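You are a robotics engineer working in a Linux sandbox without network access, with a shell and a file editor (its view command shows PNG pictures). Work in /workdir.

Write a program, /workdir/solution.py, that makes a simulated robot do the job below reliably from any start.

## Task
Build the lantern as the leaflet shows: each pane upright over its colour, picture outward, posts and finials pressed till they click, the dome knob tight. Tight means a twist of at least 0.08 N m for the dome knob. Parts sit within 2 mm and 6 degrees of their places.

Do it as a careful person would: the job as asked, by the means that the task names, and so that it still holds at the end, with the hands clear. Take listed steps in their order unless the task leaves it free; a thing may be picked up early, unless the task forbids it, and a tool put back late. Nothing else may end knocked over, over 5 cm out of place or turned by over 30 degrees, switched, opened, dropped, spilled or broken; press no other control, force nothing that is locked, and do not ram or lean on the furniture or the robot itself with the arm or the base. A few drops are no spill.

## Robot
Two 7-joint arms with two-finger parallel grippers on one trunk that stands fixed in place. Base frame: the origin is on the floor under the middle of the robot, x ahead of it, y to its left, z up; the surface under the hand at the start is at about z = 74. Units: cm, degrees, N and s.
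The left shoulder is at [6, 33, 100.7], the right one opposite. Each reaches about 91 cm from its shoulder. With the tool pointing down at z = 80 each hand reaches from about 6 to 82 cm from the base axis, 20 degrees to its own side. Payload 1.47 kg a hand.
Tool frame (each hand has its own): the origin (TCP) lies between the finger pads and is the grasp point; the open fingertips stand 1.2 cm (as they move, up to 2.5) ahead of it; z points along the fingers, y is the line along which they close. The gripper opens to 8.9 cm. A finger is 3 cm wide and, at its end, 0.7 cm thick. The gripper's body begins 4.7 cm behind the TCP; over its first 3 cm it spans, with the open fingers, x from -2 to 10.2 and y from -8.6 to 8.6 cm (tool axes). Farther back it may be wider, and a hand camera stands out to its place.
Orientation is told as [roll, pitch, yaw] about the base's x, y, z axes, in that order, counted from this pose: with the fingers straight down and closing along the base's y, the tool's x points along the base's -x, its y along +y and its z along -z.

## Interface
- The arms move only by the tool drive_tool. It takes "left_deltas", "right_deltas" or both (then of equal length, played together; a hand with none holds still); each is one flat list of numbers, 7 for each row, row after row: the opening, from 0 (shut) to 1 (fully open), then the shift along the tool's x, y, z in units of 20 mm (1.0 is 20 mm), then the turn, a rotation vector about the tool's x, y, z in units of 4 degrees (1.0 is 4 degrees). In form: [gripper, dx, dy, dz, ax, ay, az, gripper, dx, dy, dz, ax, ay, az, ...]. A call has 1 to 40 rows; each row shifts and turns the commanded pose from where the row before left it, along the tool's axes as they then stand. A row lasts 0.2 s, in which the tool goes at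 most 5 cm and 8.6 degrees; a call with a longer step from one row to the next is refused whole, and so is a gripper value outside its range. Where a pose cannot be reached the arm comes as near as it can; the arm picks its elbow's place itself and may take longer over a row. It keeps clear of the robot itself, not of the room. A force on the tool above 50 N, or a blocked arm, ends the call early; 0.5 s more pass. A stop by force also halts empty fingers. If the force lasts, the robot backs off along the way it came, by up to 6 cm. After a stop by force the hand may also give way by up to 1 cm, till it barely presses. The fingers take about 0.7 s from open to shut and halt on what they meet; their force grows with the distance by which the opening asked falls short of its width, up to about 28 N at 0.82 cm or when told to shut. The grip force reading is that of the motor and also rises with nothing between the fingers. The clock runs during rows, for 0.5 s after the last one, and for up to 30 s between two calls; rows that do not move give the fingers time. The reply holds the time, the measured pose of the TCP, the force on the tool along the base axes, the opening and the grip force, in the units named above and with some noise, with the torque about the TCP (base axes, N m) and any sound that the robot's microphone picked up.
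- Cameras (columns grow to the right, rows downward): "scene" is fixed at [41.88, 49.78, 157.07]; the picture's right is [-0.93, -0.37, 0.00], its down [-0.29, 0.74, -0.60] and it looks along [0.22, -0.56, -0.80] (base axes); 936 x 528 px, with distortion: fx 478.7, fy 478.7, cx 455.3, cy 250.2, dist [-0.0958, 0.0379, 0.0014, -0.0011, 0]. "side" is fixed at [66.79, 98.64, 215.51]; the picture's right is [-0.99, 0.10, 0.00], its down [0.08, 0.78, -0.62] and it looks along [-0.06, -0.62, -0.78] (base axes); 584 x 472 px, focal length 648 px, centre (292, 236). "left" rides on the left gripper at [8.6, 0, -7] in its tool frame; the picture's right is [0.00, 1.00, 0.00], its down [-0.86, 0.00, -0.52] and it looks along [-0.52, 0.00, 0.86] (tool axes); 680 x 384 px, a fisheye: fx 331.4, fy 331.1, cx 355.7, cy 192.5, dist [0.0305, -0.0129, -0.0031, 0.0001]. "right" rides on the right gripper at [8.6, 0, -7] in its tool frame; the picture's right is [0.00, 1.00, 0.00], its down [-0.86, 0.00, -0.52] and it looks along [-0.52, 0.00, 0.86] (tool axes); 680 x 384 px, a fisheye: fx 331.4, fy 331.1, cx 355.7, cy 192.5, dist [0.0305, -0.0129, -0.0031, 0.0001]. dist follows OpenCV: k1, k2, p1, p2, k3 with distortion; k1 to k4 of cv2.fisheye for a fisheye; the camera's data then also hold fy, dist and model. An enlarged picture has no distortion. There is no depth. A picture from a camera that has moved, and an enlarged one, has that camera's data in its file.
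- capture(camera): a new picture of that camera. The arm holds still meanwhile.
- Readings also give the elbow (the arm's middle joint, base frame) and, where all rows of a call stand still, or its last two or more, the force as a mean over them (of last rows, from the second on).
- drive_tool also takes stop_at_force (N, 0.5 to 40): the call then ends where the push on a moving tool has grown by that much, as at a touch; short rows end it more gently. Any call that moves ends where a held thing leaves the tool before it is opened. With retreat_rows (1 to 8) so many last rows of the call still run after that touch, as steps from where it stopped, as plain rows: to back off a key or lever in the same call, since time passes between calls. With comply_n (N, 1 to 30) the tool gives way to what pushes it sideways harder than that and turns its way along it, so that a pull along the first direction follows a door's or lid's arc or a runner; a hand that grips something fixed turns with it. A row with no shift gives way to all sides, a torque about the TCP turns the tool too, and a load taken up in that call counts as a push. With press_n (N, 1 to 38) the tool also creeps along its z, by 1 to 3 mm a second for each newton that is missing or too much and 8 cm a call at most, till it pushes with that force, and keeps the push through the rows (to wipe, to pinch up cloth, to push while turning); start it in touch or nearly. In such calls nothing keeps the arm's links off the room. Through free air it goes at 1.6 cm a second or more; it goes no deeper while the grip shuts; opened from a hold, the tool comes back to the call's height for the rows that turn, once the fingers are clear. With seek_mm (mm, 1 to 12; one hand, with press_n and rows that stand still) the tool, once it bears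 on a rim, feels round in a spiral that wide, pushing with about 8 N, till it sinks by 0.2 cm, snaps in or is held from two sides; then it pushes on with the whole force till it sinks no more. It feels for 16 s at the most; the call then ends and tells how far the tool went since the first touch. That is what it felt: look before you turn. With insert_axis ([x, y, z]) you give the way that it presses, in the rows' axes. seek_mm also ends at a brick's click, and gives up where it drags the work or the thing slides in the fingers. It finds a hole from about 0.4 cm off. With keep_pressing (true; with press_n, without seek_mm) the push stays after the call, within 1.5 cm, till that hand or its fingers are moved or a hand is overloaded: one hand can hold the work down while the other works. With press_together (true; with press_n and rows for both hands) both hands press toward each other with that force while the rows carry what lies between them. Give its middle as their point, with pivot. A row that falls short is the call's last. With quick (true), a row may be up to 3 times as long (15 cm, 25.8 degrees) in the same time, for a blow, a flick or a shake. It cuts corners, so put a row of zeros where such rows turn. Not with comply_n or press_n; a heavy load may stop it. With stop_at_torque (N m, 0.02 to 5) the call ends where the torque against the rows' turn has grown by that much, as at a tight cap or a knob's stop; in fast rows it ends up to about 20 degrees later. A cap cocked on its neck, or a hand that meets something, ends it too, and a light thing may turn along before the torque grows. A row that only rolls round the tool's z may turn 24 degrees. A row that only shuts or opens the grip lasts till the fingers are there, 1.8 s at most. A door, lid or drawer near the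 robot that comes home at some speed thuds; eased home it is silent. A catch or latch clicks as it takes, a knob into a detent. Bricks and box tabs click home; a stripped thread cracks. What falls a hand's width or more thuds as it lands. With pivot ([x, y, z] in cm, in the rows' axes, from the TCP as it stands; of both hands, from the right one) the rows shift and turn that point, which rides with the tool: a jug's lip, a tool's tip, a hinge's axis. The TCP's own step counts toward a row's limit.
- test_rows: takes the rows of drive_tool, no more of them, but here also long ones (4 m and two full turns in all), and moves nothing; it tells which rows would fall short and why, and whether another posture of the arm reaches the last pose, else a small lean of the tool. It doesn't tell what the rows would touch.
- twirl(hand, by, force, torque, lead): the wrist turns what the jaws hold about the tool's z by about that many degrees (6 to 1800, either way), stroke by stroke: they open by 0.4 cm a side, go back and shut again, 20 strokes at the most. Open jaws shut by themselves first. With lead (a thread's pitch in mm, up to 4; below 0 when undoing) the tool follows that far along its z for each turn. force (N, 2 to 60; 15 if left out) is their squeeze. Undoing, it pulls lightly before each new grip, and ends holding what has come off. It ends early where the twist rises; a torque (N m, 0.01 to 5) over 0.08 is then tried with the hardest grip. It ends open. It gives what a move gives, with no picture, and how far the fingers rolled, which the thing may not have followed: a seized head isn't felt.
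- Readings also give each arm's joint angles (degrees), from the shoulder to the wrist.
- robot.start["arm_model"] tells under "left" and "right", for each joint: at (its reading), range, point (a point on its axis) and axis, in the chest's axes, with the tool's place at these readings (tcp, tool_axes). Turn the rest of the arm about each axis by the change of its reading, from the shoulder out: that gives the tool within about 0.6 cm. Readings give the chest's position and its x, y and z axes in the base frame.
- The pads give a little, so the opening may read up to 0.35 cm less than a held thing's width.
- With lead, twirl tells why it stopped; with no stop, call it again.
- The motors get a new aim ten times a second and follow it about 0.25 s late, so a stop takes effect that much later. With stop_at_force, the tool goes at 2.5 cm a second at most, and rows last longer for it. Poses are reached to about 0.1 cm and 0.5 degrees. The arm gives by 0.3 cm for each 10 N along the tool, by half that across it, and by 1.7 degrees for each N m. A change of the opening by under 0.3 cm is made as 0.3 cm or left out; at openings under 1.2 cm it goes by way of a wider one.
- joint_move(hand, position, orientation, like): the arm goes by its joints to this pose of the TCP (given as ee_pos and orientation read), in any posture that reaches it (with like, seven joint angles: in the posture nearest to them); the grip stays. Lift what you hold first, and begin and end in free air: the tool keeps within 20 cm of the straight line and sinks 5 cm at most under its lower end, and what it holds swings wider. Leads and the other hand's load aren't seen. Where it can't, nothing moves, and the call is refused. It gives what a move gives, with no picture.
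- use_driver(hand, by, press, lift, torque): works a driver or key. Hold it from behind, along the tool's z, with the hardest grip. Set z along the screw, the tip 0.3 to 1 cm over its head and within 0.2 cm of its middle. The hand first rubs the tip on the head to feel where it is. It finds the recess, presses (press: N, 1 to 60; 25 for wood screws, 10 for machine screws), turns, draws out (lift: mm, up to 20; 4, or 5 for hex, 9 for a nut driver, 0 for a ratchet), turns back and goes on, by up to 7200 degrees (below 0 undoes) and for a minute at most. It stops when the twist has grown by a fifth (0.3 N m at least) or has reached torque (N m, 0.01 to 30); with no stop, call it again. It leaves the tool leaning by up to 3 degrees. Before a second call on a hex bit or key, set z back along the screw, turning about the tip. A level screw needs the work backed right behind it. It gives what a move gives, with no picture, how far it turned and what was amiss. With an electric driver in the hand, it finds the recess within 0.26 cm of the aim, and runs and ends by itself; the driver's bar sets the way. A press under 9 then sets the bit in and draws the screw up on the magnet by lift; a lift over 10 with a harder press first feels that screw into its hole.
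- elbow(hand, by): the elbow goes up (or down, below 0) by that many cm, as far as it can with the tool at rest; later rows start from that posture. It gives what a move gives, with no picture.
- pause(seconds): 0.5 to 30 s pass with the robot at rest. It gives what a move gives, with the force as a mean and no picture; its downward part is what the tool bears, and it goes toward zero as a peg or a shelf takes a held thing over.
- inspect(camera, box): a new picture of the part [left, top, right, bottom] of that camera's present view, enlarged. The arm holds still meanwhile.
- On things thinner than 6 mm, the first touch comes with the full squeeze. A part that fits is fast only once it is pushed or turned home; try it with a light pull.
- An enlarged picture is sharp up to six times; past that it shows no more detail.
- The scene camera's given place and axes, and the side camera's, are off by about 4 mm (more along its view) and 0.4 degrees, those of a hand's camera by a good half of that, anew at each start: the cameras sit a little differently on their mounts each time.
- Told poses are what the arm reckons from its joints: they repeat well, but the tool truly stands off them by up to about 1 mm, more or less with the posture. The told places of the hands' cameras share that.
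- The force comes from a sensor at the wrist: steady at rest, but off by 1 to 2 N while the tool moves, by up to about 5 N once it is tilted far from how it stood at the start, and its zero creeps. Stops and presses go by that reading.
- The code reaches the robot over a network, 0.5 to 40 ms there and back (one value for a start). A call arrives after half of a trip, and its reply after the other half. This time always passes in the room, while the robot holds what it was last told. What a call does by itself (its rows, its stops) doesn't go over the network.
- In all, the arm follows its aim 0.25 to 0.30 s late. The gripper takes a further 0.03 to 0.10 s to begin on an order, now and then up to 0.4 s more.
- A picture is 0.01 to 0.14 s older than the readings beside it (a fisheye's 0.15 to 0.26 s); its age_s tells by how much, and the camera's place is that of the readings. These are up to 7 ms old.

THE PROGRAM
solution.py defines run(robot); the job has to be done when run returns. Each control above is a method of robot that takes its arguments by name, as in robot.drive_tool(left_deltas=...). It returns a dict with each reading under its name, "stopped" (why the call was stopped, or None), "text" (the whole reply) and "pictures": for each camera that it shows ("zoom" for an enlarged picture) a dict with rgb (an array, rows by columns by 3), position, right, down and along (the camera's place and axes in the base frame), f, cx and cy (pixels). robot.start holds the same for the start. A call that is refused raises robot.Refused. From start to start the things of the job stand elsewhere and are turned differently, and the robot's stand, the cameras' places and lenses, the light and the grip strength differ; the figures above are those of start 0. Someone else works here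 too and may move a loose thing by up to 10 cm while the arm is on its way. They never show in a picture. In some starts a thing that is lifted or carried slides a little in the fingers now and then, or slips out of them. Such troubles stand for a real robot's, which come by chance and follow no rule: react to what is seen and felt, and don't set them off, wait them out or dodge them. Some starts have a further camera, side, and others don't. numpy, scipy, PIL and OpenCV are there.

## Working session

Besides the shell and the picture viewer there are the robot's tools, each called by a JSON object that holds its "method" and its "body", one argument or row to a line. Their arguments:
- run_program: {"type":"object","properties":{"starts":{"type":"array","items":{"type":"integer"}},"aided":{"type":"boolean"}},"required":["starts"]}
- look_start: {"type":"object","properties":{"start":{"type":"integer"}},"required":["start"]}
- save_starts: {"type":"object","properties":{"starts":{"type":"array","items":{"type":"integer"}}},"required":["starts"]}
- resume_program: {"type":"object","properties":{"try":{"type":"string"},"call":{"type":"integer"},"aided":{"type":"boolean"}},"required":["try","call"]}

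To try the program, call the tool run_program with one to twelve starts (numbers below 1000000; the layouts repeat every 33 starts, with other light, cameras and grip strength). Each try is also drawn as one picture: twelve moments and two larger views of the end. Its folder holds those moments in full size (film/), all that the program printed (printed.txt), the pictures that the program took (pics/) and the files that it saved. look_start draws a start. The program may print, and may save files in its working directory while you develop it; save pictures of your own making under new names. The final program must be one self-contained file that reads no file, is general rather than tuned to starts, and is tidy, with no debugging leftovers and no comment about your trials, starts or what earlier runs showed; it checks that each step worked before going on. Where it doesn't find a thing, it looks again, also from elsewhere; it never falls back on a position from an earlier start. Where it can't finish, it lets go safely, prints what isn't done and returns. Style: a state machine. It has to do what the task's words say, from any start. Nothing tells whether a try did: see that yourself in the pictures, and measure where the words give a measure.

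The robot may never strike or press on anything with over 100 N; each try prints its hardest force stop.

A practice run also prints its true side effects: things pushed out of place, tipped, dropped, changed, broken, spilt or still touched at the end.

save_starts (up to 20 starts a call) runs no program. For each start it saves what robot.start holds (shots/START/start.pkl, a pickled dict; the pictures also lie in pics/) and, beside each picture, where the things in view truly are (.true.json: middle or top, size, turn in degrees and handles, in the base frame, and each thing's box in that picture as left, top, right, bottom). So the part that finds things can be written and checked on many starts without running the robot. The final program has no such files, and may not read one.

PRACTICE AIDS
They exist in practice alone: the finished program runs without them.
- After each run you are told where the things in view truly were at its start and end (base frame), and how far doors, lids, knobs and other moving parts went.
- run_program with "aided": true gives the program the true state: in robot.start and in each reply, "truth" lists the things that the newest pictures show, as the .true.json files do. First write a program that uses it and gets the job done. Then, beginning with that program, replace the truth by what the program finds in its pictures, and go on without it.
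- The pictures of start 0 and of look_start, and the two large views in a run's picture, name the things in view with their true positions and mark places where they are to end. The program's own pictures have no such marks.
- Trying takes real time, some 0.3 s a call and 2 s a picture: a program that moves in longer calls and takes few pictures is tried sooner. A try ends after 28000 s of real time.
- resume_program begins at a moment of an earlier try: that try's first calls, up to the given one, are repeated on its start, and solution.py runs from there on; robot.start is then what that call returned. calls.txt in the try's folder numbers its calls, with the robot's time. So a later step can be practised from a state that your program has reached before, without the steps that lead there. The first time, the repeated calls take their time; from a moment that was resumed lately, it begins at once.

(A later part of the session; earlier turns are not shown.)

{"method": "run_program", "body": {
  "starts": [651,652,653,654,655,656,657,658,659,660,661,662]
}}

```text
start 651: the program ran to its end; ended at 1900 s after 1096 calls; force stops 0; side effects: none; picture: runs/038_start651/film.png
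truly, at the start (base frame, cm): battery tea light middle [40.4, -12.2, 76.6], turned 122.0 degrees; blue pane middle [63.8, 12.3, 80.3], turned -90.0 degrees; green pane middle [47.8, 12.3, 80.3], turned -90.0 degrees; yellow pane middle [63.8, 22.7, 80.3], turned -90.0 degrees; red pane middle [47.8, 22.7, 80.3], turned -90.0 degrees; lantern roof middle [57.0, -30.2, 77.6], turned -90.0 degrees; grooved post middle [69.0, -17.7, 80.8], turned -90.0 degrees; grooved post middle [69.0, -22.9, 80.8], turned -90.0 degrees; grooved post middle [69.0, -28.1, 80.8], turned -90.0 degrees; grooved post middle [69.0, -33.3, 80.8], turned -90.0 degrees; corner finial middle [41.0, 14.7, 75.7], turned 107.0 degrees; corner finial middle [45.3, -26.0, 75.7], turned -50.0 degrees; corner finial middle [48.7, -12.5, 75.7], turned 85.0 degrees; corner finial middle [42.1, -30.8, 75.7], turned 56.0 degrees; dome knob middle [52.8, -19.5, 76.2], turned 159.0 degrees; front pane rack middle [48.0, 17.5, 75.9], turned -90.0 degrees
truly, at the end (base frame, cm): battery tea light middle [58.9, -3.9, 77.6], turned -118.0 degrees; blue pane middle [63.5, -4.2, 81.7], turned 87.0 degrees; green pane middle [59.0, 0.8, 81.7], turned 177.0 degrees; yellow pane middle [58.6, -8.7, 81.7], turned -3.0 degrees; red pane middle [54.1, -3.7, 81.7], turned -93.0 degrees; lantern roof middle [58.9, -4.0, 88.8], turned -3.0 degrees; grooved post middle [63.8, 0.5, 81.3], turned -3.0 degrees; grooved post middle [63.3, -8.9, 81.3], turned -3.0 degrees; grooved post middle [54.4, 0.9, 81.3], turned -3.0 degrees; grooved post middle [53.9, -8.4, 81.3], turned -3.0 degrees; corner finial middle [63.4, -8.9, 88.9], turned -118.0 degrees; corner finial middle [54.0, -8.5, 88.9], turned 25.0 degrees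; corner finial middle [63.8, 0.5, 88.9], turned -18.0 degrees; corner finial middle [54.4, 0.9, 88.9], turned -36.0 degrees; dome knob middle [58.9, -4.0, 92.5], turned 109.0 degrees; front pane rack middle [47.9, 17.5, 75.9], turned -90.0 degrees
pick: the fingers did not close well on the finial
The lantern is built.
[1096 calls, 154 views, 2890s real, t=1900]

start 652: the program ran to its end; ended at 2002 s after 1167 calls; force stops 0; side effects: none; picture: runs/038_start652/film.png
truly, at the start (base frame, cm): battery tea light middle [72.9, -6.2, 76.6], turned 32.0 degrees; blue pane middle [63.8, 12.3, 80.3], turned -90.0 degrees; green pane middle [47.8, 12.3, 80.3], turned -90.0 degrees; yellow pane middle [63.8, 22.7, 80.3], turned -90.0 degrees; red pane middle [47.8, 22.7, 80.3], turned -90.0 degrees; lantern roof middle [50.1, -26.7, 77.6], turned 95.0 degrees; grooved post middle [69.0, -17.7, 80.8], turned -90.0 degrees; grooved post middle [69.0, -22.9, 80.8], turned -90.0 degrees; grooved post middle [69.0, -28.1, 80.8], turned -90.0 degrees; grooved post middle [69.0, -33.3, 80.8], turned -90.0 degrees; corner finial middle [70.5, 5.7, 75.7], turned -32.0 degrees; corner finial middle [41.0, -13.3, 75.7], turned -28.0 degrees; corner finial middle [39.4, -6.3, 75.2], turned 138.0 degrees; corner finial middle [41.1, -33.1, 75.7], turned 91.0 degrees; dome knob middle [49.3, -16.7, 76.2], turned 75.0 degrees; front pane rack middle [48.0, 17.5, 75.9], turned -90.0 degrees
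truly, at the end (base frame, cm): battery tea light middle [59.0, -4.1, 77.6], turned -89.0 degrees; blue pane middle [63.7, -4.0, 81.7], turned 89.0 degrees; green pane middle [59.0, 0.7, 81.7], turned 179.0 degrees; yellow pane middle [59.0, -8.7, 81.7], turned -1.0 degrees; red pane middle [54.4, -3.9, 81.7], turned -91.0 degrees; lantern roof middle [59.1, -4.1, 88.8], turned 179.0 degrees; grooved post middle [63.8, 0.6, 81.3], turned -1.0 degrees; grooved post middle [63.7, -8.8, 81.3], turned -1.0 degrees; grooved post middle [54.4, 0.7, 81.3], turned -1.0 degrees; grooved post middle [54.3, -8.7, 81.3], turned -1.0 degrees; corner finial middle [54.5, 0.7, 88.9], turned -40.0 degrees; corner finial middle [63.7, -8.8, 88.9], turned 3.0 degrees; corner finial middle [63.9, 0.6, 88.9], turned -130.0 degrees; corner finial middle [54.3, -8.7, 88.9], turned 1.0 degrees; dome knob middle [59.1, -4.1, 92.5], turned 128.0 degrees; front pane rack middle [47.9, 17.5, 75.9], turned -90.0 degrees
pick: the dome knob is not where it was
The lantern is built.
[1167 calls, 155 views, 2988s real, t=2002]

start 653: the program ran to its end; ended at 1894 s after 1070 calls; force stops 0; side effects: none; picture: runs/038_start653/film.png
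truly, at the start (base frame, cm): battery tea light middle [75.9, -0.7, 76.6], turned 87.0 degrees; blue pane middle [68.8, 17.3, 80.3], turned -90.0 degrees; green pane middle [52.8, 17.3, 80.3], turned -90.0 degrees; yellow pane middle [68.8, 27.7, 80.3], turned -90.0 degrees; red pane middle [52.8, 27.7, 80.3], turned -90.0 degrees; lantern roof middle [62.0, -25.2, 77.6], turned -90.0 degrees; grooved post middle [74.0, -12.7, 80.8], turned -90.0 degrees; grooved post middle [74.0, -17.9, 80.8], turned -90.0 degrees; grooved post middle [74.0, -23.1, 80.8], turned -90.0 degrees; grooved post middle [74.0, -28.3, 80.8], turned -90.0 degrees; corner finial middle [47.4, -1.6, 75.7], turned -71.0 degrees; corner finial middle [47.1, -8.7, 75.7], turned 84.0 degrees; corner finial middle [50.7, 2.5, 75.7], turned 91.0 degrees; corner finial middle [52.4, -2.7, 75.7], turned 95.0 degrees; dome knob middle [51.3, -16.6, 76.2], turned 23.0 degrees; front pane rack middle [53.0, 22.5, 75.9], turned -90.0 degrees
truly, at the end (base frame, cm): battery tea light middle [63.9, 1.1, 77.6], turned 85.0 degrees; blue pane middle [68.7, 1.2, 81.7], turned 90.0 degrees; green pane middle [64.0, 5.9, 81.7], turned 180.0 degrees; yellow pane middle [63.9, -3.5, 81.7], turned 0.0 degrees; red pane middle [59.3, 1.1, 81.7], turned -90.0 degrees; lantern roof middle [63.9, 1.2, 88.8], turned 0.0 degrees; grooved post middle [68.7, 5.8, 81.3], turned -180.0 degrees; grooved post middle [68.7, -3.6, 81.3], turned -1.0 degrees; grooved post middle [59.3, 5.9, 81.3], turned 1.0 degrees; grooved post middle [59.3, -3.5, 81.3], turned 0.0 degrees; corner finial middle [68.6, -3.5, 88.9], turned -60.0 degrees; corner finial middle [59.2, -3.5, 88.9], turned 123.0 degrees; corner finial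 middle [68.6, 5.9, 88.9], turned -15.0 degrees; corner finial middle [59.2, 5.9, 88.9], turned -29.0 degrees; dome knob middle [63.9, 1.2, 92.5], turned 68.0 degrees; front pane rack middle [52.9, 22.5, 75.9], turned -90.0 degrees
The lantern is built.
[1070 calls, 142 views, 2937s real, t=1894]

start 654: the program ran to its end; ended at 2116 s after 1230 calls; force stops 0; side effects: none; picture: runs/038_start654/film.png
truly, at the start (base frame, cm): battery tea light middle [34.9, -30.7, 76.6], turned -171.0 degrees; blue pane middle [53.8, 12.3, 80.3], turned -90.0 degrees; green pane middle [37.8, 12.3, 80.3], turned -90.0 degrees; yellow pane middle [53.8, 22.7, 80.3], turned -90.0 degrees; red pane middle [37.8, 22.7, 80.3], turned -90.0 degrees; lantern roof middle [47.2, -31.9, 77.6], turned -90.0 degrees; grooved post middle [59.0, -17.7, 80.8], turned -90.0 degrees; grooved post middle [59.0, -22.9, 80.8], turned -90.0 degrees; grooved post middle [59.0, -28.1, 80.8], turned -90.0 degrees; grooved post middle [59.0, -33.3, 80.8], turned -90.0 degrees; corner finial middle [62.2, 0.0, 75.7], turned 58.0 degrees; corner finial middle [37.0, -39.3, 74.9], turned -108.0 degrees; corner finial middle [27.4, -17.7, 74.9], turned 119.0 degrees; corner finial middle [32.4, -10.3, 75.7], turned -59.0 degrees; dome knob middle [47.4, -19.6, 76.2], turned 13.0 degrees; lantern base middle [49.0, -4.0, 75.8], turned -90.0 degrees
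truly, at the end (base frame, cm): battery tea light middle [48.9, -4.0, 77.6], turned -50.0 degrees; blue pane middle [53.6, -3.9, 81.7], turned 92.0 degrees; green pane middle [48.8, 0.6, 81.7], turned -178.0 degrees; yellow pane middle [49.0, -8.7, 81.7], turned 2.0 degrees; red pane middle [44.2, -4.2, 81.7], turned -88.0 degrees; lantern roof middle [48.8, -4.1, 88.8], turned 2.0 degrees; grooved post middle [53.4, 0.8, 81.3], turned 2.0 degrees; grooved post middle [53.7, -8.6, 81.3], turned 2.0 degrees; grooved post middle [44.0, 0.5, 81.3], turned 1.0 degrees; grooved post middle [44.3, -8.9, 81.3], turned 2.0 degrees; corner finial middle [53.4, 0.8, 88.9], turned -52.0 degrees; corner finial middle [44.3, -8.9, 88.9], turned -1.0 degrees; corner finial middle [44.0, 0.5, 88.9], turned 147.0 degrees; corner finial middle [53.7, -8.6, 88.9], turned -87.0 degrees; dome knob middle [48.8, -4.1, 92.5], turned 12.0 degrees; front pane rack middle [38.0, 17.5, 75.9], turned -90.0 degrees
The lantern is built.
[1230 calls, 145 views, 3080s real, t=2116]

start 655: the program ran to its end; ended at 1863 s after 1116 calls; force stops 0; side effects: none; picture: runs/038_start655/film.png
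truly, at the start (base frame, cm): battery tea light middle [45.7, -11.8, 76.6], turned -45.0 degrees; blue pane middle [63.8, 12.3, 80.3], turned -90.0 degrees; green pane middle [47.8, 12.3, 80.3], turned -90.0 degrees; yellow pane middle [63.8, 22.7, 80.3], turned -90.0 degrees; red pane middle [47.8, 22.7, 80.3], turned -90.0 degrees; lantern roof middle [54.3, -34.8, 77.6], turned 79.0 degrees; grooved post middle [69.0, -17.7, 80.8], turned -90.0 degrees; grooved post middle [69.0, -22.9, 80.8], turned -90.0 degrees; grooved post middle [69.0, -28.1, 80.8], turned -90.0 degrees; grooved post middle [69.0, -33.3, 80.8], turned -90.0 degrees; corner finial middle [46.4, 1.5, 75.7], turned 47.0 degrees; corner finial middle [41.4, -21.7, 75.7], turned 78.0 degrees; corner finial middle [49.1, -6.4, 75.7], turned -41.0 degrees; corner finial middle [44.5, -27.2, 75.7], turned 12.0 degrees; dome knob middle [57.0, -20.0, 76.2], turned -91.0 degrees; front pane rack middle [48.0, 17.5, 75.9], turned -90.0 degrees
truly, at the end (base frame, cm): battery tea light middle [59.0, -3.9, 77.6], turned 74.0 degrees; blue pane middle [63.7, -4.0, 81.7], turned 90.0 degrees; green pane middle [59.0, 0.7, 81.7], turned 180.0 degrees; yellow pane middle [59.0, -8.7, 81.7], turned 0.0 degrees; red pane middle [54.3, -4.0, 81.7], turned -90.0 degrees; lantern roof middle [59.1, -4.0, 88.8], turned 180.0 degrees; grooved post middle [63.8, 0.7, 81.3], turned 0.0 degrees; grooved post middle [63.7, -8.7, 81.3], turned 0.0 degrees; grooved post middle [54.4, 0.8, 81.3], turned 0.0 degrees; grooved post middle [54.3, -8.6, 81.3], turned 0.0 degrees; corner finial middle [63.8, -8.7, 88.9], turned 21.0 degrees; corner finial middle [54.4, 0.7, 88.9], turned -26.0 degrees; corner finial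 middle [63.8, 0.7, 88.9], turned 141.0 degrees; corner finial middle [54.4, -8.7, 88.9], turned 0.0 degrees; dome knob middle [59.1, -4.0, 92.5], turned 40.0 degrees; front pane rack middle [48.1, 17.5, 75.9], turned -90.0 degrees
The lantern is built.
[1116 calls, 142 views, 2892s real, t=1863]

start 656: the program ran to its end; ended at 2016 s after 1182 calls; force stops 0; side effects: none; picture: runs/038_start656/film.png
truly, at the start (base frame, cm): battery tea light middle [45.3, -7.1, 76.6], turned 147.0 degrees; blue pane middle [68.8, 12.3, 80.3], turned -90.0 degrees; green pane middle [52.8, 12.3, 80.3], turned -90.0 degrees; yellow pane middle [68.8, 22.7, 80.3], turned -90.0 degrees; red pane middle [52.8, 22.7, 80.3], turned -90.0 degrees; lantern roof middle [57.7, -33.1, 77.6], turned 118.0 degrees; grooved post middle [74.0, -17.7, 80.8], turned -90.0 degrees; grooved post middle [74.0, -22.9, 80.8], turned -90.0 degrees; grooved post middle [74.0, -28.1, 80.8], turned -90.0 degrees; grooved post middle [74.0, -33.3, 80.8], turned -90.0 degrees; corner finial middle [43.2, 12.9, 75.4], turned 180.0 degrees; corner finial middle [46.4, -36.8, 75.7], turned -2.0 degrees; corner finial middle [50.5, -2.5, 75.7], turned 101.0 degrees; corner finial middle [53.3, -10.9, 75.7], turned -60.0 degrees; dome knob middle [55.8, -19.4, 76.2], turned 22.0 degrees; front pane rack middle [53.0, 17.5, 75.9], turned -90.0 degrees
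truly, at the end (base frame, cm): battery tea light middle [64.1, -4.2, 77.6], turned -97.0 degrees; blue pane middle [68.8, -4.4, 81.7], turned 87.0 degrees; green pane middle [64.3, 0.5, 81.7], turned 178.0 degrees; yellow pane middle [63.9, -8.9, 81.7], turned -3.0 degrees; red pane middle [59.4, -4.0, 81.7], turned -92.0 degrees; lantern roof middle [64.1, -4.2, 88.8], turned -92.0 degrees; grooved post middle [69.0, 0.3, 81.3], turned 177.0 degrees; grooved post middle [68.6, -9.1, 81.3], turned -2.0 degrees; grooved post middle [59.6, 0.7, 81.3], turned -2.0 degrees; grooved post middle [59.2, -8.7, 81.3], turned -2.0 degrees; corner finial middle [69.0, 0.3, 88.9], turned -2.0 degrees; corner finial middle [59.2, -8.7, 88.9], turned 150.0 degrees; corner finial middle [68.6, -9.1, 88.9], turned 58.0 degrees; corner finial middle [59.6, 0.7, 88.9], turned 115.0 degrees; dome knob middle [64.1, -4.2, 92.5], turned 37.0 degrees; front pane rack middle [53.0, 17.5, 75.9], turned -90.0 degrees
pick: the fingers did not close well on the finial
The lantern is built.
[1182 calls, 152 views, 3050s real, t=2016]

start 657: the program ran to its end; ended at 2343 s after 1344 calls; force stops 0; side effects: none; picture: runs/038_start657/film.png
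truly, at the start (base frame, cm): battery tea light middle [72.5, 4.0, 76.6], turned -116.0 degrees; blue pane middle [63.8, 22.3, 80.3], turned -90.0 degrees; green pane middle [47.8, 22.3, 80.3], turned -90.0 degrees; yellow pane middle [63.8, 32.7, 80.3], turned -90.0 degrees; red pane middle [47.8, 32.7, 80.3], turned -90.0 degrees; lantern roof middle [55.7, -24.7, 77.6], turned 58.0 degrees; grooved post middle [69.0, -7.7, 80.8], turned -90.0 degrees; grooved post middle [69.0, -12.9, 80.8], turned -90.0 degrees; grooved post middle [69.0, -18.1, 80.8], turned -90.0 degrees; grooved post middle [69.0, -23.3, 80.8], turned -90.0 degrees; corner finial middle [50.3, -1.9, 75.7], turned -26.0 degrees; corner finial middle [42.6, -26.0, 75.7], turned -19.0 degrees; corner finial middle [40.6, 1.0, 75.7], turned 38.0 degrees; corner finial middle [43.1, -4.3, 75.7], turned 45.0 degrees; dome knob middle [50.2, -8.1, 76.2], turned -130.0 degrees; front pane rack middle [48.0, 27.5, 75.9], turned -90.0 degrees
truly, at the end (base frame, cm): battery tea light middle [59.0, 6.0, 77.6], turned -119.0 degrees; blue pane middle [63.6, 5.8, 81.7], turned 89.0 degrees; green pane middle [59.0, 10.6, 81.7], turned 179.0 degrees; yellow pane middle [58.8, 1.2, 81.7], turned -1.0 degrees; red pane middle [54.2, 6.1, 81.7], turned -91.0 degrees; lantern roof middle [58.9, 6.0, 88.8], turned 179.0 degrees; grooved post middle [63.7, 10.6, 81.3], turned 179.0 degrees; grooved post middle [63.6, 1.2, 81.3], turned -1.0 degrees; grooved post middle [54.3, 10.7, 81.3], turned -1.0 degrees; grooved post middle [54.2, 1.3, 81.3], turned 89.0 degrees; corner finial middle [63.7, 10.6, 88.9], turned -165.0 degrees; corner finial middle [54.2, 1.4, 88.9], turned -3.0 degrees; corner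 finial middle [63.6, 1.2, 88.9], turned 1.0 degrees; corner finial middle [54.3, 10.8, 88.9], turned -177.0 degrees; dome knob middle [58.9, 6.0, 92.5], turned 40.0 degrees; front pane rack middle [47.9, 27.5, 75.9], turned -91.0 degrees
join: the tea light slipped out of the fingers
join: the post slipped out of the fingers
pick: the finial is not where it was
set_down: the finial slipped out of the fingers
The lantern is built.
[1344 calls, 182 views, 3324s real, t=2343]

start 658: the program ran to its end; ended at 1786 s after 1050 calls; force stops 0; side effects: none; picture: runs/038_start658/film.png
truly, at the start (base frame, cm): battery tea light middle [40.7, 3.9, 76.6], turned -174.0 degrees; blue pane middle [63.8, 7.3, 80.3], turned -90.0 degrees; green pane middle [47.8, 7.3, 80.3], turned -90.0 degrees; yellow pane middle [63.8, 17.7, 80.3], turned -90.0 degrees; red pane middle [47.8, 17.7, 80.3], turned -90.0 degrees; lantern roof middle [56.2, -36.6, 77.6], turned -80.0 degrees; grooved post middle [69.0, -22.7, 80.8], turned -90.0 degrees; grooved post middle [69.0, -27.9, 80.8], turned -90.0 degrees; grooved post middle [69.0, -33.1, 80.8], turned -90.0 degrees; grooved post middle [69.0, -38.3, 80.8], turned -90.0 degrees; corner finial middle [69.6, -17.8, 75.7], turned -9.0 degrees; corner finial middle [62.3, -24.5, 75.7], turned 55.0 degrees; corner finial middle [37.4, -18.4, 74.9], turned 134.0 degrees; corner finial middle [40.3, -7.1, 75.7], turned 78.0 degrees; dome knob middle [47.0, -24.4, 76.2], turned -87.0 degrees; front pane rack middle [48.0, 12.5, 75.9], turned -90.0 degrees
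truly, at the end (base frame, cm): battery tea light middle [59.2, -9.1, 77.6], turned 37.0 degrees; blue pane middle [63.8, -9.1, 81.7], turned 89.0 degrees; green pane middle [59.1, -4.4, 81.7], turned 180.0 degrees; yellow pane middle [59.1, -13.8, 81.7], turned -1.0 degrees; red pane middle [54.4, -9.1, 81.7], turned -91.0 degrees; lantern roof middle [59.1, -9.1, 88.8], turned 89.0 degrees; grooved post middle [63.8, -4.4, 81.3], turned -1.0 degrees; grooved post middle [63.8, -13.8, 81.3], turned 0.0 degrees; grooved post middle [54.4, -4.4, 81.3], turned 0.0 degrees; grooved post middle [54.4, -13.8, 81.3], turned -1.0 degrees; corner finial middle [63.8, -13.9, 88.9], turned 1.0 degrees; corner finial middle [54.4, -13.8, 88.9], turned -2.0 degrees; corner finial middle [63.9, -4.5, 88.9], turned 114.0 degrees; corner finial middle [54.5, -4.4, 88.9], turned -1.0 degrees; dome knob middle [59.1, -9.1, 92.5], turned 40.0 degrees; front pane rack middle [47.9, 12.5, 75.9], turned -90.0 degrees
The lantern is built.
[1050 calls, 142 views, 2758s real, t=1786]

start 659: the program ran to its end; ended at 2350 s after 1343 calls; force stops 0; side effects: none; picture: runs/038_start659/film.png
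truly, at the start (base frame, cm): battery tea light middle [71.8, 6.0, 76.6], turned -87.0 degrees; blue pane middle [63.8, 12.3, 80.3], turned -90.0 degrees; green pane middle [47.8, 12.3, 80.3], turned -90.0 degrees; yellow pane middle [63.8, 22.7, 80.3], turned -90.0 degrees; red pane middle [47.8, 22.7, 80.3], turned -90.0 degrees; lantern roof middle [57.0, -30.2, 77.6], turned -90.0 degrees; grooved post middle [69.0, -17.7, 80.8], turned -90.0 degrees; grooved post middle [69.0, -22.9, 80.8], turned -90.0 degrees; grooved post middle [69.0, -28.1, 80.8], turned -90.0 degrees; grooved post middle [69.0, -33.3, 80.8], turned -90.0 degrees; corner finial middle [38.6, -15.1, 74.9], turned 156.0 degrees; corner finial middle [42.2, -3.4, 75.7], turned 20.0 degrees; corner finial middle [45.7, -7.2, 75.7], turned 74.0 degrees; corner finial middle [70.0, -10.9, 75.7], turned -9.0 degrees; dome knob middle [46.5, -25.7, 76.2], turned -175.0 degrees; front pane rack middle [48.0, 17.5, 75.9], turned -90.0 degrees
truly, at the end (base frame, cm): battery tea light middle [58.9, -4.0, 77.6], turned -117.0 degrees; blue pane middle [63.7, -4.1, 81.7], turned 90.0 degrees; green pane middle [58.9, 0.7, 81.7], turned -180.0 degrees; yellow pane middle [58.9, -8.8, 81.7], turned 0.0 degrees; red pane middle [54.2, -4.1, 81.7], turned -90.0 degrees; lantern roof middle [58.9, -4.1, 88.8], turned 1.0 degrees; grooved post middle [63.7, 0.6, 81.3], turned 0.0 degrees; grooved post middle [63.7, -8.8, 81.3], turned 0.0 degrees; grooved post middle [54.3, 0.7, 81.3], turned 0.0 degrees; grooved post middle [54.3, -8.7, 81.3], turned 0.0 degrees; corner finial middle [54.2, 0.6, 88.9], turned 30.0 degrees; corner finial middle [54.3, -8.8, 88.9], turned 1.0 degrees; corner finial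 middle [63.6, 0.7, 88.9], turned -177.0 degrees; corner finial middle [63.7, -8.7, 88.9], turned -30.0 degrees; dome knob middle [58.9, -4.1, 92.5], turned 40.0 degrees; front pane rack middle [47.9, 17.5, 75.9], turned -90.0 degrees
pick: the fingers did not close well on the finial
choose: the finial is not where it was
join: the finial does not go in
The lantern is built.
[1343 calls, 174 views, 3331s real, t=2350]

start 660: the program ran to its end; ended at 1941 s after 1106 calls; force stops 0; side effects: none; picture: runs/038_start660/film.png
truly, at the start (base frame, cm): battery tea light middle [70.2, 2.1, 76.6], turned 146.0 degrees; blue pane middle [63.8, 17.3, 80.3], turned -90.0 degrees; green pane middle [47.8, 17.3, 80.3], turned -90.0 degrees; yellow pane middle [63.8, 27.7, 80.3], turned -90.0 degrees; red pane middle [47.8, 27.7, 80.3], turned -90.0 degrees; lantern roof middle [55.6, -25.9, 77.6], turned -99.0 degrees; grooved post middle [69.0, -12.7, 80.8], turned -90.0 degrees; grooved post middle [69.0, -17.9, 80.8], turned -90.0 degrees; grooved post middle [69.0, -23.1, 80.8], turned -90.0 degrees; grooved post middle [69.0, -28.3, 80.8], turned -90.0 degrees; corner finial middle [41.5, -28.9, 75.7], turned -20.0 degrees; corner finial middle [44.3, 0.5, 75.7], turned -69.0 degrees; corner finial middle [44.6, -15.6, 75.7], turned -38.0 degrees; corner finial middle [49.6, -7.0, 75.7], turned 98.0 degrees; dome knob middle [49.8, -13.2, 76.2], turned -72.0 degrees; front pane rack middle [48.0, 22.5, 75.9], turned -90.0 degrees
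truly, at the end (base frame, cm): battery tea light middle [58.9, 0.9, 77.6], turned 146.0 degrees; blue pane middle [63.7, 0.9, 81.7], turned 90.0 degrees; green pane middle [59.0, 5.6, 81.7], turned -180.0 degrees; yellow pane middle [59.0, -3.8, 81.7], turned 0.0 degrees; red pane middle [54.3, 0.8, 81.7], turned -90.0 degrees; lantern roof middle [58.9, 0.9, 88.8], turned 0.0 degrees; grooved post middle [63.7, 5.6, 81.3], turned 0.0 degrees; grooved post middle [63.7, -3.8, 81.3], turned 0.0 degrees; grooved post middle [54.3, 5.6, 81.3], turned 1.0 degrees; grooved post middle [54.3, -3.8, 81.3], turned 0.0 degrees; corner finial middle [54.2, -3.8, 88.9], turned 30.0 degrees; corner finial middle [63.6, 5.5, 88.9], turned -106.0 degrees; corner finial middle [63.6, -3.9, 88.9], turned -106.0 degrees; corner finial middle [54.2, 5.6, 88.9], turned 57.0 degrees; dome knob middle [58.9, 0.9, 92.5], turned -142.0 degrees; front pane rack middle [48.0, 22.5, 75.9], turned -90.0 degrees
set_down: the finial slipped out of the fingers
The lantern is built.
[1106 calls, 152 views, 2869s real, t=1941]

start 661: the program ran to its end; ended at 2012 s after 1117 calls; force stops 0; side effects: none; picture: runs/038_start661/film.png
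truly, at the start (base frame, cm): battery tea light middle [52.8, 4.6, 76.6], turned -69.0 degrees; blue pane middle [68.8, 22.3, 80.3], turned -90.0 degrees; green pane middle [52.8, 22.3, 80.3], turned -90.0 degrees; yellow pane middle [68.8, 32.7, 80.3], turned -90.0 degrees; red pane middle [52.8, 32.7, 80.3], turned -90.0 degrees; lantern roof middle [61.8, -24.0, 77.6], turned 97.0 degrees; grooved post middle [74.0, -7.7, 80.8], turned -90.0 degrees; grooved post middle [74.0, -12.9, 80.8], turned -90.0 degrees; grooved post middle [74.0, -18.1, 80.8], turned -90.0 degrees; grooved post middle [74.0, -23.3, 80.8], turned -90.0 degrees; corner finial middle [46.3, -16.5, 75.7], turned 89.0 degrees; corner finial middle [45.9, 4.0, 75.7], turned -30.0 degrees; corner finial middle [47.9, 9.3, 75.7], turned -66.0 degrees; corner finial middle [53.4, -2.0, 75.7], turned 48.0 degrees; dome knob middle [60.4, -10.7, 76.2], turned -143.0 degrees; front pane rack middle [53.0, 27.5, 75.9], turned -90.0 degrees
truly, at the end (base frame, cm): battery tea light middle [63.9, 6.1, 77.6], turned 141.0 degrees; blue pane middle [68.7, 6.1, 81.7], turned 91.0 degrees; green pane middle [63.9, 10.7, 81.7], turned -179.0 degrees; yellow pane middle [64.1, 1.3, 81.7], turned 1.0 degrees; red pane middle [59.2, 6.0, 81.7], turned -89.0 degrees; lantern roof middle [64.0, 6.1, 88.8], turned -179.0 degrees; grooved post middle [68.7, 1.4, 81.3], turned -179.0 degrees; grooved post middle [59.2, 10.7, 81.3], turned -89.0 degrees; grooved post middle [68.6, 10.8, 81.3], turned -179.0 degrees; grooved post middle [59.3, 1.3, 81.3], turned 1.0 degrees; corner finial middle [59.4, 1.3, 88.9], turned 120.0 degrees; corner finial middle [59.1, 10.7, 88.9], turned -101.0 degrees; corner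 finial middle [68.8, 1.5, 88.9], turned -57.0 degrees; corner finial middle [68.5, 10.9, 88.9], turned -14.0 degrees; dome knob middle [64.0, 6.1, 92.5], turned 73.0 degrees; front pane rack middle [52.9, 27.5, 75.9], turned -90.0 degrees
pick: the fingers did not close well on the finial
The lantern is built.
[1117 calls, 152 views, 2844s real, t=2012]

start 662: the program ran to its end; ended at 2192 s after 1316 calls; force stops 0; side effects: none; picture: runs/038_start662/film.png
truly, at the start (base frame, cm): battery tea light middle [65.9, 3.5, 76.6], turned -121.0 degrees; blue pane middle [58.8, 12.3, 80.3], turned -90.0 degrees; green pane middle [42.8, 12.3, 80.3], turned -90.0 degrees; yellow pane middle [58.8, 22.7, 80.3], turned -90.0 degrees; red pane middle [42.8, 22.7, 80.3], turned -90.0 degrees; lantern roof middle [52.0, -30.2, 77.6], turned -90.0 degrees; grooved post middle [64.0, -17.7, 80.8], turned -90.0 degrees; grooved post middle [64.0, -22.9, 80.8], turned -90.0 degrees; grooved post middle [64.0, -28.1, 80.8], turned -90.0 degrees; grooved post middle [64.0, -33.3, 80.8], turned -90.0 degrees; corner finial middle [63.7, -1.1, 75.7], turned 61.0 degrees; corner finial middle [37.6, -3.1, 75.7], turned 49.0 degrees; corner finial middle [37.0, -37.0, 75.7], turned -28.0 degrees; corner finial middle [39.2, -19.2, 75.7], turned 85.0 degrees; dome knob middle [43.4, -18.3, 76.2], turned -74.0 degrees; front pane rack middle [43.0, 17.5, 75.9], turned -90.0 degrees
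truly, at the end (base frame, cm): battery tea light middle [54.0, -4.0, 77.6], turned 2.0 degrees; blue pane middle [58.7, -3.9, 81.7], turned 91.0 degrees; green pane middle [54.0, 0.7, 81.7], turned -179.0 degrees; yellow pane middle [54.1, -8.7, 81.7], turned 1.0 degrees; red pane middle [49.3, -4.1, 81.7], turned -89.0 degrees; lantern roof middle [54.0, -4.0, 88.8], turned 1.0 degrees; grooved post middle [58.6, 0.8, 81.3], turned 1.0 degrees; grooved post middle [58.8, -8.6, 81.3], turned 1.0 degrees; grooved post middle [49.2, 0.7, 81.3], turned -179.0 degrees; grooved post middle [49.4, -8.7, 81.3], turned 1.0 degrees; corner finial middle [58.6, 0.8, 88.9], turned -28.0 degrees; corner finial middle [49.2, 0.6, 88.9], turned 5.0 degrees; corner finial middle [49.4, -8.8, 88.9], turned -72.0 degrees; corner finial middle [58.8, -8.6, 88.9], turned -42.0 degrees; dome knob middle [54.0, -4.0, 92.5], turned -110.0 degrees; front pane rack middle [43.0, 17.5, 75.9], turned -90.0 degrees
join: the post does not go in
pick: the finial is not where it was
The lantern is built.
[1316 calls, 158 views, 3246s real, t=2192]
```

```bash
cd /workdir; cat /tmp/l.sh; for s in 651 656 659 661; do echo "== $s"; grep -n -B14 "did not close well" runs/038_start$s/keep/log.txt | cut -c1-210 | head -16; done
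```

```text
#!/bin/bash
# l.sh START k before after : log around the k-th TROUBLE
L=$(ls -d /workdir/runs/*_start$1 | tail -1)/keep/log.txt
n=$(grep -n "TROUBLE" $L | sed -n ${2}p | cut -d: -f1); a=$((n-$3)); [ $a -lt 1 ] && a=1
sed -n "$a,$((n+$4))p" $L | grep -vE "${5:-  follow | x7 }" | cut -c1-${6:-200}
== 651
669- 876 1385.4    fly right True 4s [ 43.1 -22.9  89.4] lean 0 cam 120 [-101.   22.  118.  140.  -25.   54.  -86.] slack 31.3
670- 877 1385.4    view 120 right f=842
671- 879 1390.7    follow right 19 rows top 94 [ 48.3 -24.3  89.4] [-113.    3.  125.  132.   -3.   50.  -16.]
672- 879 1390.7    fly right True 4s [ 48.3 -24.3  89.4] lean 0 cam 30 [-113.    3.  125.  132.   -3.   50.  -16.] slack 26.8
673- 880 1390.7    view 121 right f=833
674- 880 1390.7    found finial [ 45.   -26.25  75.68] tilt 88 heading 41 0.2s
675- 881 1390.7    plan standing_up finial True 0s
676- 881 1390.7 PICK [2005s] finial right SET_DOWN [ 51.5 -19.3  75.1] cost 0.9 lean 90 w 1.8
677- 882 1394.1    follow right 9 rows top 95 [ 45.5 -25.8  83.4] [-110.    2.  120.  143.   -2.   37.  -30.]
678- 883 1394.1    view 122 right f=605
679- 883 1394.1    fit finial x1 support 0.95 [ 0.04  0.05 -0.  ] [ 0.7 -0.6 -0. ]
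680- 883 1394.1    fit finial x1 support 0.96 [0.04 0.05 0.  ] [ 0.9 -0.8 -0. ]
681- 886 1401.0    grip 0.00 -> 0.00 [-0.3 -0.1  0.2]
682- 887 1402.5    grip 3.20 -> 3.20 [-0.3 -0.   0.2]
683: 888 1404.9 !! TROUBLE the fingers did not close well on the finial
== 656
656- 946 1459.1    fly right True 4s [ 46.4 -33.3  89.3] lean 0 cam 90 [  9.  -7.  -9. 138.  -1.  49. -89.] slack 29.5
657- 947 1459.1    view 117 right f=852
658- 949 1467.5    follow right 35 rows top 94 [ 44.5 -40.5  89.3] [-16.  -9.   4. 140.   1.  50. 108.]
659- 949 1467.5    fly right True 6s [ 44.5 -40.5  89.3] lean 0 cam -120 [-16.  -9.   4. 140.   1.  50. 108.] slack 30.6
660- 950 1467.5    view 118 right f=874
661- 950 1467.5    found finial [ 46.35 -37.26  75.58] tilt 89 heading 89 0.1s
662- 951 1467.5    plan standing_up finial True 1s
663- 951 1467.5 PICK [2190s] finial right SET_DOWN [50.5 -1.8 74.9] cost 0.9 lean 90 w 1.8
664- 952 1476.2    follow right 35 rows top 95 [ 46.4 -36.6  83.3] [  7.   0. -13. 141.   2.  39. -96.]
665- 953 1476.2    view 119 right f=616
666- 953 1476.2    fit finial x1 support 0.88 [-0.04  0.    0.  ] [ 0.1 -0.   0.1]
667- 953 1476.2    fit finial x1 support 0.88 [-0.04  0.01  0.01] [ 0.2 -0.   0.1]
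668- 959 1487.0    grip 0.00 -> 0.00 [-0.  -0.4  0.2]
669- 960 1488.8    grip 3.20 -> 3.20 [-0.  -0.4  0.1]
670: 961 1491.1 !! TROUBLE the fingers did not close well on the finial
== 659
481- 615 1024.5    view 87 left f=882
482- 617 1029.8    follow left 19 rows top 94 [45.4 -5.  89.4] [ 96.  34. -62. 104.  33.  63.  -8.]
483- 617 1029.8    fly left True 4s [45.4 -5.  89.4] lean 0 cam -30 [ 96.  34. -62. 104.  33.  63.  -8.] slack 15.9
484- 618 1029.8    view 88 left f=864
485- 618 1029.8    found finial [42.07 -3.04 75.77] tilt 88 heading -71 0.2s
486- 619 1029.8    test: left hand would fall short: row 27 (row 27: joint 7 at its end (1 is at the shoulder); short by 0.8 cm and 28.0 degrees; another posture of the arm reaches the last pose)
487- 620 1029.8    plan standing_up finial True 2s
488- 620 1029.8 PICK [1510s] finial left SET_DOWN [ 43.3 -13.9  75. ] cost 0.9 lean 90 w 1.8
489- 621 1034.7    follow left 13 rows top 95 [42.3 -3.6 83.5] [ 95.  28. -54. 117.  32.  49. -48.]
490- 622 1034.7    view 89 left f=625
491- 622 1034.7    fit finial x1 support 0.96 [ 0.08 -0.06 -0.  ] [-0.5 -0.2 -0.1]
492- 622 1034.7    fit finial x1 support 0.96 [ 0.08 -0.06  0.  ] [-0.9 -0.2 -0.1]
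493- 628 1045.3    grip 0.00 -> 0.00 [-0.2 -0.  -0.1]
494- 629 1046.8    grip 3.20 -> 3.21 [-0.2 -0.1 -0.1]
495: 630 1049.2 !! TROUBLE the fingers did not close well on the finial
== 661
125- 140  266.9    found finial [53.78 -2.3  75.68] tilt 90 heading 140 0.1s
126- 142  276.9    follow right 25 rows top 113 [ 43.9 -24.9 113.3] [-125.   42.  143.  125.  -10.   69.  147.]
127- 142  276.9    fly right True 7s [ 43.9 -24.9 113.3] lean 26 cam -123 [-125.   42.  143.  125.  -10.   69.  147.] slack 23.9
128- 147  284.2    SWING right [-15. -48.   0. 133.  24.  87. 107.] [ 33.6 -30.2 113.6]
129- 149  287.0    follow right 7 rows top 114 [ 43.9 -24.9 113.3] [-14. -30.  10. 124.  29.  75. 114.]
130- 149  287.0    fly right True 3s [ 43.9 -24.9 113.3] lean 26 cam -123 [-14. -30.  10. 124.  29.  75. 114.] slack 23.9
131- 150  287.0    plan standing_up finial True 23s
132- 150  287.0 PICK [417s] finial left SET_DOWN [ 54.4 -13.7  75. ] cost 0.9 lean 90 w 1.8
133- 152  300.1    follow left 51 rows top 113 [53.1 -1.7 83.4] [  15.   33.   25.   98.  -17.   53. -173.]
134- 153  300.1    view 28 left f=622
135- 153  300.1    fit finial x1 support 0.95 [ 0.01 -0.03  0.  ] [ 0.   0.2 -0.3]
136- 153  300.1    fit finial x1 support 0.95 [ 0.   -0.03  0.01] [-0.2  0.4 -0.3]
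137- 159  311.1    grip 0.00 -> 0.00 [-0.2 -0.   0.1]
138- 160  312.9    grip 3.20 -> 3.21 [-0.1 -0.   0.1]
139: 161  315.3 !! TROUBLE the fingers did not close well on the finial
```

View /workdir/runs/038_start657/film.png

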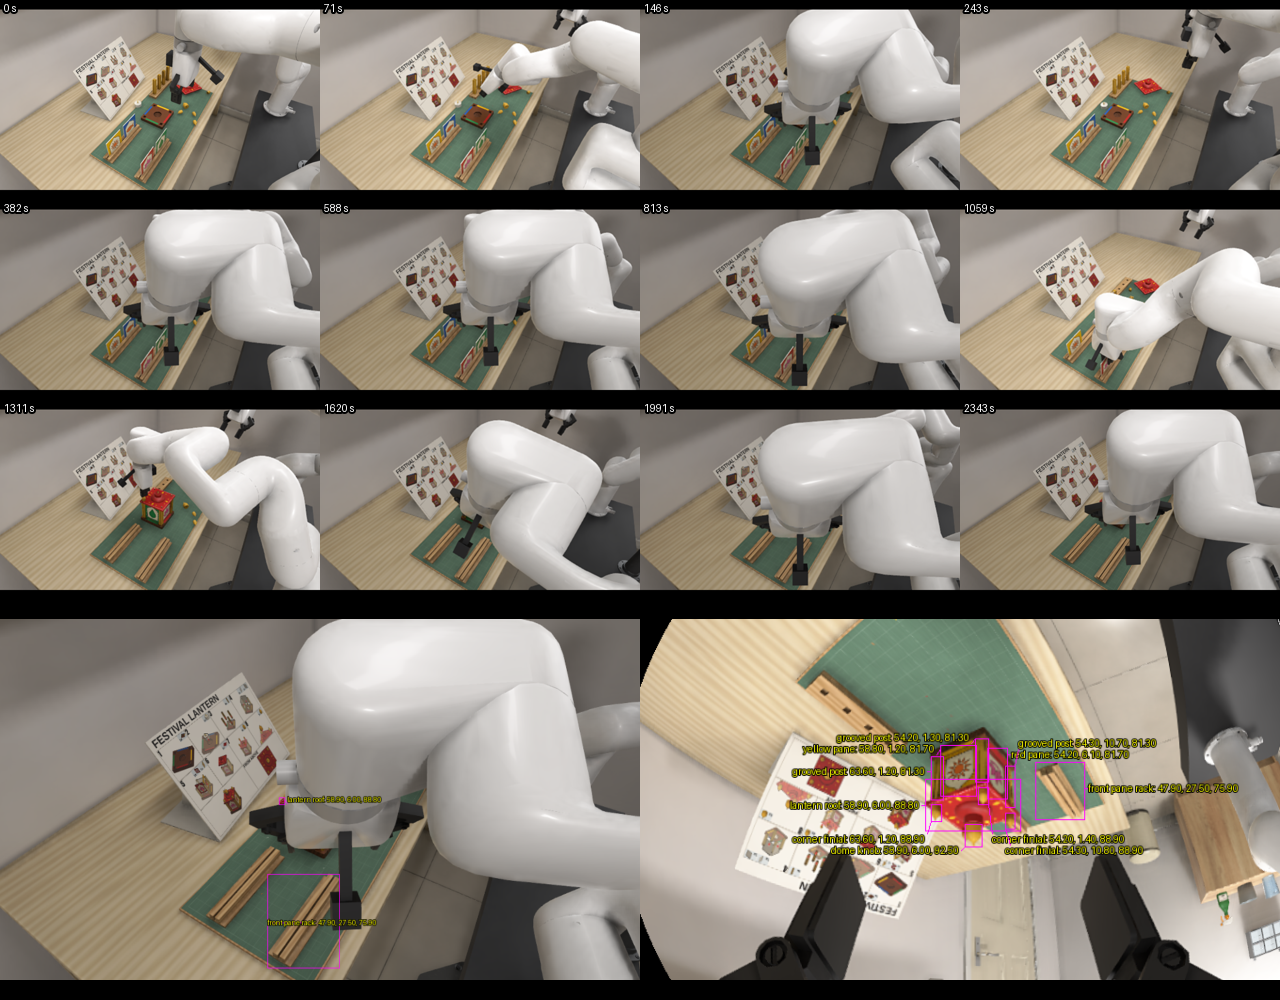

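```bash
cd /workdir; for s in 651 656 659 661; do echo "== $s"; grep -A60 "did not close well" runs/038_start$s/keep/log.txt | grep -E "found finial|PICK|survey|SURVEY|finial \[" | cut -c1-220 | head -8; done; echo; for s in 652 657 659 662; do echo "== $s"; grep -E "TROUBLE" runs/038_start$s/keep/log.txt | cut -c1-120; done; ls runs/038_start661 runs/038_start661/keep; sed -n 153,160p runs/038_start661/calls.txt | cut -c1-220
```

```text
== 651
 901 1426.3 SURVEY [2031s]
 925 1473.2    survey missing [] 4s
 925 1473.2      mat [56.6, -4.0, 74.4] t0 h0 | base [59.0, -3.8, 76.0] t0 h0 | leafle [90.6, -2.4, 87.7] t0 h14 | post r [69.4, -25.4, 75.5] t0 h-179 | pane r [47.9, 17.5, 75.2] t1 h0 | pane r [63.9, 17.6, 75.2] t0 h-0 
 933 1492.0    found finial [ 45.48 -31.71  75.7 ] tilt 92 heading 15 0.2s
== 656
 967 1503.8 SURVEY [2219s]
 991 1550.4    survey missing [] 2s
 991 1550.4      mat [61.6, -4.0, 74.2] t0 h0 | base [64.2, -4.2, 75.8] t1 h-1 | leafle [97.3, -10.0, 87.5] t0 h8 | post r [74.3, -25.5, 75.5] t0 h1 | pane r [53.1, 17.6, 75.1] t1 h-0 | pane r [69.1, 17.6, 75.0] t1 h1 | 
1000 1573.4    found finial [ 50.47 -34.39  75.58] tilt 90 heading 83 0.2s
1001 1573.4 PICK [2282s] finial right SET_DOWN [50.6 -1.8 74.9] cost 0.9 lean 90 w 1.8
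== 659
 643 1069.8 SURVEY [1541s]
 667 1117.0    survey missing [] 3s
 667 1117.0      mat [56.5, -4.0, 74.3] t0 h0 | base [58.8, -4.1, 76.0] t1 h-0 | leafle [88.9, -11.4, 87.6] t0 h-2 | post r [69.5, -25.6, 75.5] t1 h-0 | pane r [47.9, 17.5, 75.2] t1 h0 | pane r [63.4, 17.6, 75.1] t1 h1 |
== 661
 168  331.9 SURVEY [457s]

== 652
1054 1646.2 !! TROUBLE the dome knob is not where it was
== 657
  79  193.7 !! TROUBLE the tea light slipped out of the fingers
 433  718.5 !! TROUBLE the post slipped out of the fingers
 965 1542.6 !! TROUBLE the finial is not where it was
1096 1770.0 !! TROUBLE the finial slipped out of the fingers
== 659
 630 1049.2 !! TROUBLE the fingers did not close well on the finial
 708 1203.3 !! TROUBLE the finial is not where it was
1189 1956.8 !! TROUBLE the finial does not go in
== 662
 418  674.8 !! TROUBLE the post does not go in
1082 1641.2 !! TROUBLE the finial is not where it was
runs/038_start661:
calls.txt
film
film.png
keep
pics
printed.txt
solution.py

runs/038_start661/keep:
log.txt
trace.pkl
153 300.1 s inspect
154 301.8 s drive_tool
155 303.2 s drive_tool
156 304.6 s drive_tool
157 305.9 s drive_tool
158 309.3 s drive_tool
159 311.1 s drive_tool
160 312.9 s drive_tool
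```

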